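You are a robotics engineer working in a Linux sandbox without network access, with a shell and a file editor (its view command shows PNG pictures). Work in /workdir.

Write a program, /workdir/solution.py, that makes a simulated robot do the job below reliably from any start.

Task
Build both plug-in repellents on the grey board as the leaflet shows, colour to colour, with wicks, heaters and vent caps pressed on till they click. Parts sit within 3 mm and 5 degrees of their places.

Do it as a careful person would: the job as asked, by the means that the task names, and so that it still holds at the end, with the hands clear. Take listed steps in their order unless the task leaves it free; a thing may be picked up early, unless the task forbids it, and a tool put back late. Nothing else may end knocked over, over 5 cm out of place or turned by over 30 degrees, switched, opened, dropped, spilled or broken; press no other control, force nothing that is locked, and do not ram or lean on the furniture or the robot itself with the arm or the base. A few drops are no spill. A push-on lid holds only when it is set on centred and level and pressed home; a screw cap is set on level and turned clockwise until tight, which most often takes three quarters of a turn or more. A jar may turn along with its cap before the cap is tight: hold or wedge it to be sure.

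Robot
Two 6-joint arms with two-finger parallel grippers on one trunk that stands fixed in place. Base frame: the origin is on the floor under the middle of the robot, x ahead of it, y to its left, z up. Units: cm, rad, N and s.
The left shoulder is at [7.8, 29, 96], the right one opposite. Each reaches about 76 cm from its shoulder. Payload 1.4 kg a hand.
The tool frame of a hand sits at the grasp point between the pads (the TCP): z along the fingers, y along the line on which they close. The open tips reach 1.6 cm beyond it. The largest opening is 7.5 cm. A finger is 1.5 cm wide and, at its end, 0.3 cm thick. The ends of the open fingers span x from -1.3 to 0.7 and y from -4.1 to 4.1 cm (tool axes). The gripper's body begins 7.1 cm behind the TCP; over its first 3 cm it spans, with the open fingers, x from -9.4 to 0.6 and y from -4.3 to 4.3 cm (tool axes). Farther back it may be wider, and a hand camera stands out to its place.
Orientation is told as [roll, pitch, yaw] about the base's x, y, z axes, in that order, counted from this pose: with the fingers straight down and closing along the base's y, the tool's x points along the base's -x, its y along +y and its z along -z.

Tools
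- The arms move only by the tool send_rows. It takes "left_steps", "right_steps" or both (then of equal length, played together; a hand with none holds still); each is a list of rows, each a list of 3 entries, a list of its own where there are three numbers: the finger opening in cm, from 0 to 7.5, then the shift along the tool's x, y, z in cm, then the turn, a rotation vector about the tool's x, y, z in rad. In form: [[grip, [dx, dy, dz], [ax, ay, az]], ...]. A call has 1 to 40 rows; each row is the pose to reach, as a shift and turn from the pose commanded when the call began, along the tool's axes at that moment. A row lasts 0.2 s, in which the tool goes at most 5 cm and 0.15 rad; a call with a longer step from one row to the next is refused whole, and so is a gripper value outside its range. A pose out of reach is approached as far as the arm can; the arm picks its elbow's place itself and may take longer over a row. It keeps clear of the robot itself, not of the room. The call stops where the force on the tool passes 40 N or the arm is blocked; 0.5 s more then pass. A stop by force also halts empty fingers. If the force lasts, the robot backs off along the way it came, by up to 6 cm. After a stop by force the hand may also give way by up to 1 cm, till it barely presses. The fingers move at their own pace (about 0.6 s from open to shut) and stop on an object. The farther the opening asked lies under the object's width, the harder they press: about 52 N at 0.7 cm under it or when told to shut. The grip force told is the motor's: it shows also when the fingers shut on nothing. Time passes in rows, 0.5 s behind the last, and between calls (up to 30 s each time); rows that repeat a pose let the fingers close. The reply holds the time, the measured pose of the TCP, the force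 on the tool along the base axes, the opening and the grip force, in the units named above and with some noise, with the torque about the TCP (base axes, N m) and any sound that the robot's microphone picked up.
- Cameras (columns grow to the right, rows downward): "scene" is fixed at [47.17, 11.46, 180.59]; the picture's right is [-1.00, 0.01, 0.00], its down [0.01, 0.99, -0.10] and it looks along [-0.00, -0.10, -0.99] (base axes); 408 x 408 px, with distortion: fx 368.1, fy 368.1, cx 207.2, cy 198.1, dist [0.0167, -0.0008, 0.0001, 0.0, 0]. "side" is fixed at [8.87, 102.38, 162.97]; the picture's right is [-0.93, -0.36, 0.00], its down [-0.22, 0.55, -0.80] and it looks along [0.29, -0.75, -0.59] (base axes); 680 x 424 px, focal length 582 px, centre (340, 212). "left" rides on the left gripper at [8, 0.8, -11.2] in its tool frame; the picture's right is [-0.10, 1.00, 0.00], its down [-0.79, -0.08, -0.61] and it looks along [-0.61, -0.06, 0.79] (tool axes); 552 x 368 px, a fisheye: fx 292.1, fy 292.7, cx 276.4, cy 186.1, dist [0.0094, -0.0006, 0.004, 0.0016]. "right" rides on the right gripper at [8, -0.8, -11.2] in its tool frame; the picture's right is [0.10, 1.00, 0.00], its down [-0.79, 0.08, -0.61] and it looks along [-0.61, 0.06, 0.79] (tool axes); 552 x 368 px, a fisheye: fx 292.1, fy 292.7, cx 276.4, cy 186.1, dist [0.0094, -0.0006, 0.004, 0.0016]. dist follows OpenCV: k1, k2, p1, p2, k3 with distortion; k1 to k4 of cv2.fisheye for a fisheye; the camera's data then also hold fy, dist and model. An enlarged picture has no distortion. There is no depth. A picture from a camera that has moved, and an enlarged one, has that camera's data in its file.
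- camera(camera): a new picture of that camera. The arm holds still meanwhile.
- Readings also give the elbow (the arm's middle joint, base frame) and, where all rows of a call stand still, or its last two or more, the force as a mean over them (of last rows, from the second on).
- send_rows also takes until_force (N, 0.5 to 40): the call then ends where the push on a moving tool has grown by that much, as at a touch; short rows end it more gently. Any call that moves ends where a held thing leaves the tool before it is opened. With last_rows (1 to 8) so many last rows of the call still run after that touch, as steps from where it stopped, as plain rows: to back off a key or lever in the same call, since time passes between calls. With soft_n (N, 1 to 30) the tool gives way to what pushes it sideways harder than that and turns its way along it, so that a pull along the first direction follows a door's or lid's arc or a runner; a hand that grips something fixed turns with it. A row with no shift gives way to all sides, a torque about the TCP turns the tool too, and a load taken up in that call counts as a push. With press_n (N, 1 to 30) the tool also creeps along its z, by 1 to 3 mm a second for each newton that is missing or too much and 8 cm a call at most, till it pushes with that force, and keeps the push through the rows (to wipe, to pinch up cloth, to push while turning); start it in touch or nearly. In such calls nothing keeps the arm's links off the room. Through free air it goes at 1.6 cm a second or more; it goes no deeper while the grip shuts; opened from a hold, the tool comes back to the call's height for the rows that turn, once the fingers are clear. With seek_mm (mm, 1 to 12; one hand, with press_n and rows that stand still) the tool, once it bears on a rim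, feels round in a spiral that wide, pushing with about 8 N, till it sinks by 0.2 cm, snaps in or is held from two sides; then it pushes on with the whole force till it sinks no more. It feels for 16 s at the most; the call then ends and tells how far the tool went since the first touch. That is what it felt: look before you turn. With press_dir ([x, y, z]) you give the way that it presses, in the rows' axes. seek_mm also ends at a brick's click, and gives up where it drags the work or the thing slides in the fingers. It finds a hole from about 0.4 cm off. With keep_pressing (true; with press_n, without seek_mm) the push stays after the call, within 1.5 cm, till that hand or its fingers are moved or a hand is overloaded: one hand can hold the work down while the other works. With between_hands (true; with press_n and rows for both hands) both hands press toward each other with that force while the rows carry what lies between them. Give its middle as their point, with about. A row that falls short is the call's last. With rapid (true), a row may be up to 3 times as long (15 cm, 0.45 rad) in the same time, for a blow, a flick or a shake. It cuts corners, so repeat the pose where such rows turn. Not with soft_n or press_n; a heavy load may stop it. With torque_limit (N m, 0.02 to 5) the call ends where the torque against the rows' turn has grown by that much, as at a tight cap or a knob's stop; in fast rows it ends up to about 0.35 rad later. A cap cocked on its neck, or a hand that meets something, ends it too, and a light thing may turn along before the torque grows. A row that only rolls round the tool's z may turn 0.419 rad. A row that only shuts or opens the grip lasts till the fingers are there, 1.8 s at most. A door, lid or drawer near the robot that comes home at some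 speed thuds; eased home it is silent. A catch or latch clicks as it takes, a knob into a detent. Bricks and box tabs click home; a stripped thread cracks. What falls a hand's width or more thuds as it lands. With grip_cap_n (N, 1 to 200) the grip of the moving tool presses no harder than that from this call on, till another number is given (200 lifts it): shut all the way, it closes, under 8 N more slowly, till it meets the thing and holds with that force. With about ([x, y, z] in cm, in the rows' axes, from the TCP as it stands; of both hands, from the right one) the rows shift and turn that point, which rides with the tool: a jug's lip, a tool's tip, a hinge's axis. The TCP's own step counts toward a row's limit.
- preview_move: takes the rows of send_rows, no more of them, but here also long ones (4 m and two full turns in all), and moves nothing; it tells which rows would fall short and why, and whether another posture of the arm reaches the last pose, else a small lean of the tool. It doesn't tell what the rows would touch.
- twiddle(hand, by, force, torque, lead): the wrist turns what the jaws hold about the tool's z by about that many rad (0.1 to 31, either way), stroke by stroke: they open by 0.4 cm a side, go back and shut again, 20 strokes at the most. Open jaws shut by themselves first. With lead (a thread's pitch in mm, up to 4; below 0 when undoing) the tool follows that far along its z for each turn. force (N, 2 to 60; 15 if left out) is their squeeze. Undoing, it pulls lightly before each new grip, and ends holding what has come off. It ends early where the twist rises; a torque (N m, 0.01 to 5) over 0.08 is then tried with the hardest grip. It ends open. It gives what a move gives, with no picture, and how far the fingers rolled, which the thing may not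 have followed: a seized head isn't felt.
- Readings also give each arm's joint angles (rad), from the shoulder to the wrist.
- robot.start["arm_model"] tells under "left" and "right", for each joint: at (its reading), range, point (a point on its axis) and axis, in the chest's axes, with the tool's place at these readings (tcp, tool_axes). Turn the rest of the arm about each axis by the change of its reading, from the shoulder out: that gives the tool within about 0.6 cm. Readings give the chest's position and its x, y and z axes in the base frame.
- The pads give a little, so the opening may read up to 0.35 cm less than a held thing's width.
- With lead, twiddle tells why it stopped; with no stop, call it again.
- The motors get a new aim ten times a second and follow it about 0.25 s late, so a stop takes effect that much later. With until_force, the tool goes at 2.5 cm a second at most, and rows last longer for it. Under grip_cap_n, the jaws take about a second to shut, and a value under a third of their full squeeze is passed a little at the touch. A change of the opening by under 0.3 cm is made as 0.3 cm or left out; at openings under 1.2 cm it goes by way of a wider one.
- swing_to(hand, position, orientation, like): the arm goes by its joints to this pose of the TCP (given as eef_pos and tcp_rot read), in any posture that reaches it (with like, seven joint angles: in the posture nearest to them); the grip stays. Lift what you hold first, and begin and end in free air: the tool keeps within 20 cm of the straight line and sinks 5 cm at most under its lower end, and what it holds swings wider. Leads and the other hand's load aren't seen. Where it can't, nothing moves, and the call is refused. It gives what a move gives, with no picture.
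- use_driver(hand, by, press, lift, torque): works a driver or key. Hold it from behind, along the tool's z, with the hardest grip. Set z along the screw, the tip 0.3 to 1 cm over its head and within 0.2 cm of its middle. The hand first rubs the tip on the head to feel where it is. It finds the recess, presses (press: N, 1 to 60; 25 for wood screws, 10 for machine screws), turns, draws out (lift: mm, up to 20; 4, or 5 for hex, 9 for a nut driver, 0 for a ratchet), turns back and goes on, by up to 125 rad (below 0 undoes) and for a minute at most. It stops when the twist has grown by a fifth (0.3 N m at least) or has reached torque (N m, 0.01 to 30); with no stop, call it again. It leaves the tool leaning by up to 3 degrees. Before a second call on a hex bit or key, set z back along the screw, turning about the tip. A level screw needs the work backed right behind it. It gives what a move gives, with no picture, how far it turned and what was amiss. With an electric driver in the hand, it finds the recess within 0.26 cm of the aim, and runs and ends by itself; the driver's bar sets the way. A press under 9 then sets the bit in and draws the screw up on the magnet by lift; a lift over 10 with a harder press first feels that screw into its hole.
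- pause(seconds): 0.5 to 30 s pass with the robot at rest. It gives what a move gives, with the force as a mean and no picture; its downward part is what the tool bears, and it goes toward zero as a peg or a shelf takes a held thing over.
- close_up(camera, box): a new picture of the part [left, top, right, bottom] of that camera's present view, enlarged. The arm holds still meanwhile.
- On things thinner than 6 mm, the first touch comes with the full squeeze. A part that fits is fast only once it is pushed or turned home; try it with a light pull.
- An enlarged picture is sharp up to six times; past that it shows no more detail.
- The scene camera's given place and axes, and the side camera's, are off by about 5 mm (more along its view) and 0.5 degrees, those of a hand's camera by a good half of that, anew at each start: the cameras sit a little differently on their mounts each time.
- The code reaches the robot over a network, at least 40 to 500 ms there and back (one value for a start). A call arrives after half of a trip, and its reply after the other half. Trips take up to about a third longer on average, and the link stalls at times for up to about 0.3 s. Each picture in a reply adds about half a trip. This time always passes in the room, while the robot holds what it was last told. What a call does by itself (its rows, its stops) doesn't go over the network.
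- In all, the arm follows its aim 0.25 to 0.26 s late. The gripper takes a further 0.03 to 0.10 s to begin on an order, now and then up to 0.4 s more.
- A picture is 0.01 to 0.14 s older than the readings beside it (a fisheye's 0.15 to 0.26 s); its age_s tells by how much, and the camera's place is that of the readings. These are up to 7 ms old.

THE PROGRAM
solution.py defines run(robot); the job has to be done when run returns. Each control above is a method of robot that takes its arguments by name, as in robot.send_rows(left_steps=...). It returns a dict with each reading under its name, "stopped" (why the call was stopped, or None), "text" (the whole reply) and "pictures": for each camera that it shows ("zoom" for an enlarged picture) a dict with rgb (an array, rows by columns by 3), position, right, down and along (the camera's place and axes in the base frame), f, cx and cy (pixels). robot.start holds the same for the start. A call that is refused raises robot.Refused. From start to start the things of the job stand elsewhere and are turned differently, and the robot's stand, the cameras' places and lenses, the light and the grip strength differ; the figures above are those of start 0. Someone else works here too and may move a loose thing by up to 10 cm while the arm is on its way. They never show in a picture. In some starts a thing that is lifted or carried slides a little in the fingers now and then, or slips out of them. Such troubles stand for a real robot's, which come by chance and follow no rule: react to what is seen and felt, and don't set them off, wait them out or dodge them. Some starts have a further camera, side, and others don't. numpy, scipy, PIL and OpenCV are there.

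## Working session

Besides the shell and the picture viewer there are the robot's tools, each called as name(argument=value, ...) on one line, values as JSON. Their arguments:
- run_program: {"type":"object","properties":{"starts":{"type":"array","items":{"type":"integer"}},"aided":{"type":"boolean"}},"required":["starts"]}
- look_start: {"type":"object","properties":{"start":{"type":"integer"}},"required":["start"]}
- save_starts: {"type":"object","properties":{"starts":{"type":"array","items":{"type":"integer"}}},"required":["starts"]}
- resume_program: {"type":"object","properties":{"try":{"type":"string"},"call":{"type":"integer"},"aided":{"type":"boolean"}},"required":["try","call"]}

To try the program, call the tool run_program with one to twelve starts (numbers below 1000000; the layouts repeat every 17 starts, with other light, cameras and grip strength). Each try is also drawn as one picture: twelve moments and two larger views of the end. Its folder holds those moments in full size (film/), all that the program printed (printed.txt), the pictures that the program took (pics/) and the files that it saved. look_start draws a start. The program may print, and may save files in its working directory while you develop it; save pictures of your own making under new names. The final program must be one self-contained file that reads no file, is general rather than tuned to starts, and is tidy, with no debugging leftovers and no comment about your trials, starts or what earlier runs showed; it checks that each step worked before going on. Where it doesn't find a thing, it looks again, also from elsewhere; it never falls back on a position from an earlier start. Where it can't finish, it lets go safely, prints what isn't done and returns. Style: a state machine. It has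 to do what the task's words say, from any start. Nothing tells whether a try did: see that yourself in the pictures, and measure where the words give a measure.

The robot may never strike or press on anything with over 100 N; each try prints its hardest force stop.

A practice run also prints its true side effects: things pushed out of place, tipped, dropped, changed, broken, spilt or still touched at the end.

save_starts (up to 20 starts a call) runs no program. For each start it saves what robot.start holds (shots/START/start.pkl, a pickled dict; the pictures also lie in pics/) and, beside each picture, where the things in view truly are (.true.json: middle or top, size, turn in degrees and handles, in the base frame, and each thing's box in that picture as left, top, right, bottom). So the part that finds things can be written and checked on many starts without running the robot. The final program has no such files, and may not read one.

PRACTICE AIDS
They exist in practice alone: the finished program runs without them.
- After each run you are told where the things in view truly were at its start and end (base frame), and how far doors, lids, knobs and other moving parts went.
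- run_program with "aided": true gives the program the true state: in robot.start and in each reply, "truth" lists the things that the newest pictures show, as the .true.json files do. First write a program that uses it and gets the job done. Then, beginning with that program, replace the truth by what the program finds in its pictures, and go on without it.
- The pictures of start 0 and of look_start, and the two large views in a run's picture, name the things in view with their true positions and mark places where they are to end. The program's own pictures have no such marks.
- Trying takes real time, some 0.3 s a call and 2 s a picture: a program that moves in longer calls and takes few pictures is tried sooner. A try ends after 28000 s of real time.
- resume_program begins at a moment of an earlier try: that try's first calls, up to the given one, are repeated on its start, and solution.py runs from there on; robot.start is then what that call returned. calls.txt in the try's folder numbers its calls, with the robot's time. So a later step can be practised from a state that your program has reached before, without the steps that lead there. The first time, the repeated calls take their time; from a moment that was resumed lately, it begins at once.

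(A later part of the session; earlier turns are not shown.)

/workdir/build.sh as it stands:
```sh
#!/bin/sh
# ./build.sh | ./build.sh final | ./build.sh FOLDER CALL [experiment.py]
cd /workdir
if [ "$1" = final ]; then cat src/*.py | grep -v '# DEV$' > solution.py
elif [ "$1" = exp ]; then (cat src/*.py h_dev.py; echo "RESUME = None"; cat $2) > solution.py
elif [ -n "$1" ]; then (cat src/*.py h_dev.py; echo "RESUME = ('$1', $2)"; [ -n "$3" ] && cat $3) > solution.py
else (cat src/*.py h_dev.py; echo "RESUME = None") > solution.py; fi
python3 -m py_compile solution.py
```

```bash
cd /workdir && sed -n 271,520p src/i_job.py; cat h_dev.py; cat ed.py; cat nt.sh
```

```text
                break
        note("down", stopped, arm.tool[:3, 3] - tool[:3, 3], arm.force)  # DEV
        if distance_between(tool, arm.tool) > 0.6:
            thing.handled = True
            raise Trouble(f"the fingers don't get down to the {thing.kind.name}")

    def make_room(self):
        """Slides a part that is hard to grip, or the block that is in the way, over the table."""
        drag = plan_drag(self.room.things, self.arms, self.part, self.room.overhang)
        if self.move and (drag is None or drag.cost > self.move.awkwardness):
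            return self.fetch
        if drag is None:
            if self.part.doubted:
                self.room.refute(self.part)
            raise Trouble(f"the {self.part.kind.name} is out of reach")
        note("drag", drag.arm.hand, round(drag.cost, 1), drag.moved[0].middle, drag.shift)  # DEV
        self.take_arm(drag.arm)
        is_hook = drag.moved[0] is self.part
        tool = self.hover(drag.moved[0], drag.tool, 5.0, 2.8 if is_hook else 7.5)
        if tool is None:
            return self.choose
        (self.hook if is_hook else self.shove)(drag, tool)
        for thing in drag.moved:
            thing.pose, thing.handled = shifted(thing.pose, drag.shift), True
        return self.survey

    def hook(self, drag, tool):
        """The finger weaves at first, to drop into the hole."""
        arm, way = self.arm, unit(drag.shift)
        tool = shifted(tool, -0.4 * way)
        arm.gap = 0.0
        arm.line(shifted(tool, Z * 2.5), shifted(tool, Z * 1.5), pace=0.6)
        arm.settle(shifted(tool, Z * 0.5), 0.15)
        arm.touch(4, [arm.tool] * 6)
        note("on top", arm.tool[:3, 3] - tool[:3, 3], arm.force)  # DEV
        weave = [0.08 * row * way + 0.6 * math.sin(row * np.pi / 5) * np.cross(Z, way) for row in range(1, 16)]
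        arm.touch(4, [shifted(arm.tool, step) for step in (*weave, *np.linspace(weave[-1], drag.shift + 1.5 * way, 20))])
        note("dragged", arm.tool[:3, 3] - tool[:3, 3], arm.force, arm.reply["stopped"])  # DEV
        arm.line(shifted(arm.tool, Z * 4.0))

    def shove(self, drag, tool):
        arm = self.arm
        self.reach_down(drag.moved[0], tool)
        arm.set_gap(0.0, grip_cap_n=GRIP_FORCE)
        for _ in range(2):
            stopped = arm.line(shifted(tool, drag.shift), pace=0.4, until_force=20)
            note("shoved", arm.tool[:3, 3] - tool[:3, 3], arm.force, arm.opening, stopped)  # DEV
        arm.let_go(7.5)
        arm.line(backed(arm.tool, HOVER))

    def fetch(self):
        part, move, arm = self.part, self.move, self.move.arm
        self.take_arm(arm)
        part.pose = move.start
        planned = part.pose @ move.grip.tool
        tool = self.hover(part, planned, HOVER, move.grip.gap)
        if tool is None or not is_usable(self.room.things, arm, tool, move.grip.gap, planned):
            return self.choose
        self.reach_down(part, tool)
        if move.grip.width < 1.0:
            arm.line(backed(tool, -0.4), pace=0.3)
        arm.grasp(part, move.grip)
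        arm.line(shifted(arm.tool, Z * HOVER), pace=1.2)
        return self.carry

    def carry(self):
        arm, move = self.arm, self.move
        arm.travel(self.room.things, shifted(move.goal, Z * (self.way.clear if move.seated else HOVER)) @ arm.grip.tool)
        return self.insert if move.seated else self.set_down

    def set_down(self):
        arm, part, goal = self.arm, self.part, self.move.goal
        for block in self.room.all(BLOCK):
            if rests_on(Thing(part.kind, goal), block):
                on_block = inv(block.pose) @ goal
                self.sight(block, 3.0)
                goal = block.pose @ on_block
        self.sight_held()
        tool, planned = aligned(part.kind, part.pose, goal) @ arm.grip.tool, goal @ self.move.grip.tool
        if not is_usable(self.room.without(part), arm, tool, arm.grip.gap, planned):
            tool = shifted(arm.tool, Z * (floor_of(part.kind, goal) - floor_of(part.kind, part.pose)))
        arm.line(shifted(tool, Z * 3.0), shifted(tool, Z * 1.5))
        for force in (3, 6):
            arm.touch(force, [shifted(tool, Z * (arm.tool - tool)[2, 3])] * 10)
            note("set down", arm.tool[:3, 3] - tool[:3, 3], arm.force)  # DEV
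            if (arm.tool - tool)[2, 3] < 0.3:
                break
        arm.believe(shifted(arm.tool, Z * np.clip((tool - arm.tool)[2, 3], -1.5, 1.5)))
        arm.let_go(arm.grip.gap)
        part.pose = shifted(goal, (part.pose - goal)[:3, 3] * [1, 1, 0])
        part.doubted = self.is_upset or part.kind is WICK
        arm.line(backed(arm.tool, HOVER))
        return self.survey if self.is_upset else self.choose

    def line_up(self):
        """Brings the held part to just over its seat. Gives the tool pose that has it home, if that can be had."""
        arm, part, way = self.arm, self.part, self.way
        for attempt in range(6):
            view = self.sight(self.room.board, 0.8 if attempt else 3.0)
            if part.kind is WICK:
                self.sight_with_bottle(self.built["bottle", self.place[1]])
            else:
                self.sight_held(view)
            seat = self.seat(*self.place)
            stray, height = misfit(part, seat)
            home = aligned(part.kind, part.pose, seat) @ arm.grip.tool
            note("align", (inv(seat) @ part.pose)[:3, 3], round(stray, 2))  # DEV
            if height < way.mouth + 0.7 and stray < 0.22 + 0.04 * attempt:
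                return home
            tool, planned = shifted(np.array([home, self.move.goal @ self.move.grip.tool]), Z * way.lowest)
            if not is_usable(self.room.without(part), arm, tool, arm.grip.gap, planned):
                return None
            arm.line(shifted(home, Z * max(height, way.mouth + 0.8)), shifted(home, Z * way.mouth), pace=0.8)
        raise Trouble(f"the {part.kind.name} does not line up with its place")

    def insert(self):
        arm, part, way = self.arm, self.part, self.way
        arm.clicked = False
        for attempt, force in enumerate((8, 12, 16)):
            home = self.line_up()
            if home is None:
                arm.line(shifted(arm.tool, Z * 3.0))
                return self.replan
            stopped = arm.line(shifted(home, Z * ((arm.tool - home)[2, 3] - 0.25)), shifted(home, Z * (way.lowest or -0.2)),
                               pace=0.45, until_force=force)
            note("lowered", bool(stopped), arm.tool[:3, 3] - home[:3, 3], arm.force)  # DEV
            if (attempt or part.kind not in (BOTTLE, WICK)) and (arm.tool - home)[2, 3] > way.engaged:
                arm.send([arm.tool] * 4, press_n=8, press_dir=(-arm.read[2, :3]).tolist(), seek_mm=4)
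                note("sought", arm.tool[:3, 3] - home[:3, 3], arm.force, arm.reply["stopped"])  # DEV
            off = (arm.tool - home)[:3, 3]
            if arm.clicked or (off[2] < way.engaged and np.linalg.norm(off[:2]) < 0.5 + way.engaged / 2):
                arm.let_go(arm.grip.gap)
                self.room.mount(part, aligned(part.kind, part.pose, self.seat(*self.place)))
                arm.line(backed(arm.tool, 4.0))
                return self.verify if arm.clicked or part.kind in (BOTTLE, WICK) else self.press
            arm.line(shifted(home, Z * way.mouth))
        raise Trouble(f"the {part.kind.name} does not go in")

    # ------------------------------------------------------------ states: pressing home and checking

    def straddle(self, tool):
        """Sets the fingers about the wick's rod. A wick that leans has its collar on the bottle's rim: they right it."""
        arm, part = self.arm, self.part
        bore, collar, top = apply(part.pose, np.outer((1.9, 5.3, 6.5), Z)) * [1, 1, 0]
        upright, lean, leans = shifted(tool, bore - collar), top - bore, misfit(part, self.seat(*self.place))[1] > 0.33
        arm.line(*[shifted(upright, lean + Z * height) for height in (2.0, 0.7)], pace=0.8)
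        arm.set_gap(self.way.press_gap)
        if leans:
            stops = [shifted(upright, Z * 0.7 + shift) for shift in (-0.4 * unit(lean), 0.3 * unit(lean), 0)]
            arm.line(*stops, pace=0.2)
        return upright

    def press(self):
        part, way = self.part, self.way
        arm, tool = plan_press(self.room.things, self.arms, part, self.arm)
        if arm is None:
            raise Trouble(f"the {part.kind.name} can't be pressed home")
        self.take_arm(arm)
        arm.gap, arm.clicked = 2.8, False
        arm.travel(self.room.things, shifted(tool, Z * 3.8))
        if part.kind is BOTTLE:
            return self.verify
        for reach in (3.0, 0.8):
            self.sight_seated(reach)
            tool = tip_pose(apply(part.pose, way.press_point), tool[:3, :3])
            if np.linalg.norm((tool - arm.tool)[:2, 3]) < 1.0:
                break
            arm.line(shifted(tool, Z * 2.8))
        self.presses += 1
        home = tip_pose(apply(self.seat(*self.place), way.press_point), tool[:3, :3])
        if part.kind is WICK:
            tool = self.straddle(tool)
        else:
            arm.gap = way.press_gap
            arm.line(shifted(tool, Z * 2.0), shifted(tool, Z * 0.6), pace=0.8)
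        arm.touch(6, [shifted(tool, Z * (arm.tool - tool)[2, 3])] * 7)
        note("touch", arm.tool[:3, 3] - home[:3, 3], arm.force)  # DEV
        is_perched = part.kind is WICK and (arm.tool - home)[2, 3] > 0.42 and self.presses < 3
        arm.push(lowest_tip(tool[:3, :3]), () if is_perched else PRESS_FORCES)
        note("eased", arm.tool[:3, 3] - home[:3, 3], arm.force)  # DEV
        arm.gap = 2.8
        arm.line(shifted(arm.tool, Z * 1.0), shifted(arm.tool, Z * 4.0))
        return self.verify

    def verify(self):
        part, seat = self.part, self.seat(*self.place)
        height = self.sight_seated(1.5)
        if part.kind is BOTTLE:
            if height > 0.35:
                self.unseat()
        elif not self.arm.clicked:
            if self.presses < MOST_PRESSES:
                return self.press
            if height > 0.3:
                self.unseat()
            self.unheard.append(self.place)
        if part.kind is BOTTLE:
            seat[:2, 3] = part.middle[:2]
        self.room.mount(part, seat)
        self.built[self.place], self.effort, self.is_upset = part, 0, False
        return self.glance

    # ------------------------------------------------------------ states: trouble and the end

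    def recover(self):
        """Gets the hand clear. What it still holds is put aside; then the table is looked at anew.

        A part that has fallen from just over its seat is looked for there first."""
        arm, self.is_upset = self.arm, True
        if not arm or arm.parked:
            return self.survey
        arm.mishaps.append(arm.tool)
        part, seat = arm.part, arm.part and self.seat(*self.place)
        if part and arm.still_holds():
            arm.line(shifted(arm.tool, Z * 3.5))
            return self.replan(direct=False)
        if part and misfit(part, seat)[0] < 1.0:
            self.room.mount(part, aligned(part.kind, part.pose, shifted(seat, Z * self.way.engaged / 2)))
            arm.gap, arm.clicked = 2.8, False
        elif part:
            self.room.forget(part)
        arm.line(backed(arm.tool, 3.5))
        return self.verify if part in self.room.mounted else self.survey

    def give_up(self):
        """Lowers whatever is still held till it rests, and lets go of it."""
        for arm in self.arms:
            with contextlib.suppress(*self.failures):
                if arm.part:
                    arm.touch(3, [arm.tool] * 25)
                    arm.let_go(arm.grip.gap)
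                    arm.line(backed(arm.tool, HOVER))
        return self.finish

    def finish(self):
        for arm in self.arms:
            with contextlib.suppress(*self.failures):
                arm.park(self.room.things)
        undone = [f"{colour} {name}" for name in STEPS for colour in SIDES if (name, colour) not in self.built]
        print("Not done: " + ", ".join(undone) if undone else "Both repellents are built.")
        for name, colour in self.unheard:
            print(f"The {colour} {name} sits on its place, but was not heard to click.")


def run(robot):
    job = Job(robot)
    job.run(job.survey)


import pickle, time, os, io
np.set_printoptions(precision=2, suppress=True, linewidth=200)
T0 = time.time()
DEV = dict(n=0, calls=0, clock=0.0, fits=[], job=None, snaps={}, rec=None)
KINDS = [BOARD, BLOCK, LEAFLET, BOTTLE, WICK, ROBOT, *HEATER.values(), *CAP.values(), WALL]
class Pk(pickle.Pickler):
    def persistent_id(s, o):
        if isinstance(o, Rec): return 'robot'
        if DEV['rec'] and o is DEV['rec'].Refused: return 'refused'
        if isinstance(o, type) and globals().get(o.__name__) is o and o.__module__.startswith(('<', '__main')): return ('cls', o.__name__)
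        if isinstance(o, Kind) and any(o is k for k in KINDS): return KINDS.index(o)
        if isinstance(o, dict) and 'rgb' in o and DEV['rec']:
            for k, v in DEV['rec'].start['pictures'].items():
                if v is o: return ('pic', k)
class Upk(pickle.Unpickler):
    def persistent_load(s, i): return DEV['rec'] if i == 'robot' else DEV['rec'].Refused if i == 'refused' else (globals()[i[1]] if i[0] == 'cls' else dict(DEV['lens'][i[1]])) if isinstance(i, tuple) else KINDS[i]
    def find_class(s, m, n): return globals()[n] if n in globals() and m not in ('numpy', 'builtins', 'collections') and not m.startswith('numpy') else super().find_class(m, n)
def note(*a):
    line = f"[{DEV['calls']} {DEV['clock']:.0f}s {time.time() - T0:.0f}] " + " ".join(str(x) for x in a)
    open('notes.txt', 'a').write(line + "\n")
    if a[0] == 'state' and DEV['job'] is not None:
        b = io.BytesIO()
        try: Pk(b).dump(DEV['job']); DEV['snaps'][DEV['calls']] = (a[1], b.getvalue())
        except Exception as e: print('snap failed', e)
def keep(view, bodies, others, tag):
    im = np.ascontiguousarray(view.rgb.clip(0, 255).astype(np.uint8))
    DEV['n'] += 1; job = DEV['job']
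    DEV['fits'].append(dict(n=DEV['n'], tag=tag, jpg=cv2.imencode('.png', im)[1], camera=view.camera.copy(), f=view.f, centre=view.centre, frame=bodies[0][1],
        things=[(t.kind.name, t.kind.paints, t.pose.copy()) for t in job.room.things[1:]], tool=job.arm.tool, gap=job.arm.opening, part=job.room.things.index(job.part)-1 if job.part in job.room.things else None))
    for s, T in bodies:
        e = Edges(view, s, T, others)
        if not len(e): continue
        o, f = find_edges(view, e, 3)
        for p, oo, ff in zip(e.pixels, o, f):
            cv2.circle(im, tuple((p * 16).astype(int)), 16, (0, 255, 0) if (abs(oo) < 1.5 and ff > 0.3) else (255, 0, 0), -1, cv2.LINE_AA, 4)
    cv2.imwrite(f"fit{DEV['calls']:03d}_{DEV['n']:03d}_{tag}.jpg", im[..., ::-1])
class Rec:
    def __init__(s, r): s.r = r; s.start = r.start; s.Refused = r.Refused
    def __getattr__(s, n):
        def f(**k):
            o = getattr(s.r, n)(**k)
            DEV['calls'] += 1
            DEV['clock'] = o.get('clock', DEV['clock'])
            if n not in ('camera', 'close_up', 'preview_move'):
                for h in HANDS:
                    if h + '_steps' in k or n == 'pause':
                        rows = k.get(h + '_steps', [[0, [0] * 3, [0] * 3]])
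                        extra = {a: b for a, b in o.items() if not a.startswith(('left_', 'right_', 'chest', 'left joints', 'right joints')) and a not in ('text', 'clock', 'pictures') and b is not None}
                        open('log.txt', 'a').write(f"[{DEV['calls']} {DEV['clock']:.1f}] {h[0]} n{len(rows)} g{rows[-1][0]:.1f} {np.array(rows[-1][1])} {np.array(rows[-1][2])} { {a: np.round(b, 2).tolist() for a, b in k.items() if 'steps' not in a} } -> "
                            f"{np.array(o[h + '_eef_pos'])} q{np.array(o[h + '_joint angles'])} F{np.array(o.get(h + '_mean force', o[h + '_wrist_force']))} gap {o[h + '_finger_gap']} {o[h + '_grip_force']} {extra}\n")
            if o.get('heard'): note('  HEARD', o['heard'])
            return o
        return f
def restore(robot, folder, call):
    rec = DEV['rec'] = Rec(robot)
    data = pickle.load(open(f'/workdir/runs/{folder}/snaps.pkl', 'rb')); DEV['lens'] = data['lens']
    state, blob = data['snaps'][call]; DEV['calls'] = call
    DEV['job'] = Upk(io.BytesIO(blob)).load()
    return DEV['job'], state
def run(robot):
    try:
        if RESUME:
            job, state = restore(robot, *RESUME)
            if 'experiment' in globals(): experiment(job, state)
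            else: job.run(getattr(job, state))
        else:
            DEV['rec'] = Rec(robot); DEV['lens'] = robot.start['pictures']
            job = DEV['job'] = Job(DEV['rec'])
            if 'experiment' in globals(): experiment(job, None)
            else: job.run(job.survey)
    finally:
        pickle.dump(DEV['fits'], open('fits.pkl', 'wb')); pickle.dump(dict(snaps=DEV['snaps'], lens=DEV.get('lens')), open('snaps.pkl', 'wb'))
def sub(f,a,b):
    s=open(f).read(); assert s.count(a)==1,(f,a,s.count(a)); open(f,'w').write(s.replace(a,b))
def cut(f,a,b,new):
    s=open(f).read(); i=s.index(a); j=s.index(b,i) if b else len(s); open(f,'w').write(s[:i]+new+s[j:])
J='src/i_job.py'; A='src/g_arm.py'; P='src/f_plan.py'; R='src/h_room.py'; D='src/d_parts.py'; E='src/e_find.py'; C='src/c_view.py'; B='src/a_base.py'
#!/bin/sh
# condensed notes of a run
grep -v -E "  arm |confirm|check |measure False 0\.[789]|state (carry|fetch|choose|glance|insert|verify|press)|mount 0\.[6-9]" runs/$1/notes.txt | sed -E 's/ +/ /g; s/\[ /[/g; s/ \]/]/g' | cut -c1-${2:-130}
```

```bash
cd /workdir && ./build.sh final && cp solution.py /tmp/final_a.py && ./build.sh && awk 'length>120 {print FILENAME":"FNR": "length}' src/*.py | wc -l; for f in src/*.py; do grep -v '# DEV$' $f | awk -v f=$f 'length>120 {print f": "$0}'; done
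cat > lint.py <<'E'
import ast,sys,collections,re
src=open(sys.argv[1]).read(); t=ast.parse(src)
words=collections.Counter(re.findall(r'[A-Za-z_]\w*',src))
for n in ast.walk(t):
    if isinstance(n,(ast.FunctionDef,ast.ClassDef)) and words[n.name]<2: print('unused def',n.name)
for n in t.body:
    if isinstance(n,ast.Assign):
        for x in ast.walk(n):
            if isinstance(x,ast.Name) and isinstance(x.ctx,ast.Store) and words[x.id]<2: print('unused const',x.id)
    if isinstance(n,(ast.Import,ast.ImportFrom)):
        for a in n.names:
            if words[a.asname or a.name]<2: print('unused import',a.name)
for f in ast.walk(t):
    if isinstance(f,ast.FunctionDef):
        st={x.id for x in ast.walk(f) if isinstance(x,ast.Name) and isinstance(x.ctx,ast.Store)}|{a.arg for a in f.args.args}
        ld={x.id for x in ast.walk(f) if isinstance(x,ast.Name) and isinstance(x.ctx,ast.Load)}
        for v in st-ld-{'_','self'}: print('unused var',f.name,v)
ats={x.attr for x in ast.walk(t) if isinstance(x,ast.Attribute) and isinstance(x.ctx,ast.Store)}-{x.attr for x in ast.walk(t) if isinstance(x,ast.Attribute) and isinstance(x.ctx,ast.Load)}
print('attrs never read',ats)
import builtins
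defined={x.id for x in ast.walk(t) if isinstance(x,ast.Name) and isinstance(x.ctx,ast.Store)}|{n.name for n in ast.walk(t) if isinstance(n,(ast.FunctionDef,ast.ClassDef))}|{a.arg for a in ast.walk(t) if isinstance(a,ast.arg)}|{a.asname or a.name for a in ast.walk(t) if isinstance(a,ast.alias)}|set(dir(builtins))|{h.name for h in ast.walk(t) if isinstance(h,ast.ExceptHandler)}
print('undefined',{x.id for x in ast.walk(t) if isinstance(x,ast.Name)}-defined)
print('long lines',sum(len(l)>120 for l in src.splitlines()),'of',len(src.splitlines()))
E
python3 lint.py /tmp/final_a.py
```

```text
38
src/a_base.py:         """Fits the offsets to the last sighting in each posture so far; shift and twist take up the rest of this one."""
src/a_base.py:         slopes = [difference(moved, forward(self.hand, q)) / 1e-4 for moved in forward(self.hand, q + 1e-4 * np.eye(6)[3:])]
src/c_view.py:         share = float(edges.trust @ (np.minimum(fit / 0.6, 1) * (np.abs(error) < 1.2 + 0.012 * scale)) / edges.trust.sum())
src/d_parts.py:         self.rests = [shifted(rest, -np.r_[apply(rest, self.middle)[:2], apply(rest, shape.marks[:, :3])[:, 2].min(initial=0)])
src/d_parts.py:     shape = Shape().lathe([(0, 0, "amber", 0), (1.57, 0, "amber", 0.3), (1.75, 0.18, "amber", 1), (1.755, 1.57, "amber", 0),
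src/d_parts.py:         grips.append(grip(axes @ (0.55, 0, 4.65), TIP, axes @ turn(side * X * np.pi / 2) @ turn(-Y * np.pi / 2), 1.3, 1.0))
src/d_parts.py:                            (2.5, 3.0, "white", 1), (1.5, 3.0, "grey", 1), (1.5, 3.8, "grey", 1), (0.635, 3.8, "grey", 1),
src/e_find.py:                    key=lambda angle: (np.bincount(np.int32(edge @ [math.cos(angle), math.sin(angle)] + 200)) ** 3).sum())
src/f_plan.py:     goal, goal_frames = rate_grips(others, arms, kind, shifted(seat, Z * way.lowest), grips, way.clear - way.lowest, True)
src/f_plan.py:         tables = np.array([rate_grips(others, arms, kind, rest, grips, checked=False)[0] + 0.5 + cost for rest, cost in rests])
src/f_plan.py:     shoulder, elbow = bend_to(*place * min(1, max(UPPER + FORE - 1.5, math.hypot(reach, joint[2])) / math.hypot(*place)))
src/f_plan.py:     for rise, pull in sorted(itertools.product((0, 3, 6, 10, 15, 22), (0, 5, 12)), key=lambda row: row[0] + 0.7 * row[1]):
src/f_plan.py:         cost = posture_costs(arm, tools, 3.0) + 1000 * (part.kind is WICK) * np.cross(tools[:, :3, 1], part.pose[:3, 2] * [1, 1, 0])[:, 2] ** 2
src/f_plan.py:     tools = np.array([tip_pose(spot, hand_axes(bearing + heading, tilt) @ turn(Z * roll)) for heading, tilt, roll in angles])
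src/g_arm.py:             picture["rgb"] = cv2.undistort(np.ascontiguousarray(picture["rgb"]), matrix, np.array(picture["dist"], float))
src/h_room.py:                                   springs((grain, grain, 0.01), (0.001, 0.001, 0.1)), grain * np.array([1.5, 1, 0.6, 0.4]))
src/h_room.py:         return all(thing.distance(apply(frame, kind.cloud)).min() > -1.2 and np.linalg.norm(thing.middle - apply(frame, kind.middle)) > 1.5
src/h_room.py:             self.things.append(Thing(WALL, pose(leaflet.pose[:3, 3] * [1, 1, 0]) @ heading @ pose(X * WALL_BEHIND_LEAFLET)))
src/h_room.py:         moved = np.linalg.norm(apply(frame, thing.kind.cloud) - thing.points, axis=1).max() > 0.7 + 0.05 * thing.kind.radius
src/h_room.py:         room = np.min([thing.distance(points + Z * height) for thing in self.without(part) for height in (0.5, 6.0)], axis=0)
src/h_room.py:             if room[index] > part.kind.radius + 1.5 and all(np.linalg.norm(self.spots[index] - spot) > 6 for spot in spots):
src/h_room.py:                  for rest, cost in zip(kind.rests, REST_COSTS[kind.name]) for yaw in (yaws[:1] if is_spinless(kind, rest) else yaws)]
src/h_room.py:         for block, yaw, x, y in itertools.product(self.all(BLOCK) * (kind.name == "heater"), yaws, (-1, 1), (-6.5, -2, 2, 6.5)):
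src/i_job.py:     for farther, yaw in ((0, 0), (0.07, 0), (-0.07, 0), (0, 0.1), (0, -0.1), (0, 0.22), (0, -0.22))[:7 if reach > 2 else 3]:
src/i_job.py:             best = max(best, refine(view, kind.shape, start, others, frame, stiffness, steps[3:]), key=lambda row: row[0])
src/i_job.py:         fixed = [part for (name, _), part in self.built.items() if thing is self.room.board and name in ("heater", "cap")]
src/i_job.py:         cocked = [tipped(part.kind, shifted(part.pose, 1.2 * side + 0.5 * Z), 0.3 * np.cross(Z, side)) for side in (X, Y, -X, -Y)]
src/i_job.py:         seen = self.measure(view, [part.pose, *cocked], springs((0.2, 0.2, 0.6), 0.06), 0.5 if part.kind is WICK else 0.6)
src/i_job.py:             rest = [other.cost if other else 100 for other, thing, seat in options if thing is not part and seat != place]
src/i_job.py:         arm.touch(4, [shifted(arm.tool, step) for step in (*weave, *np.linspace(weave[-1], drag.shift + 1.5 * way, 20))])
src/i_job.py:             stopped = arm.line(shifted(home, Z * ((arm.tool - home)[2, 3] - 0.25)), shifted(home, Z * (way.lowest or -0.2)),
src/i_job.py:         """Sets the fingers about the wick's rod. A wick that leans has its collar on the bottle's rim: they right it."""
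unused def __len__
unused var reach_down stopped
unused var shove stopped
unused var insert stopped
attrs never read set()
undefined set()
long lines 32 of 2107
```

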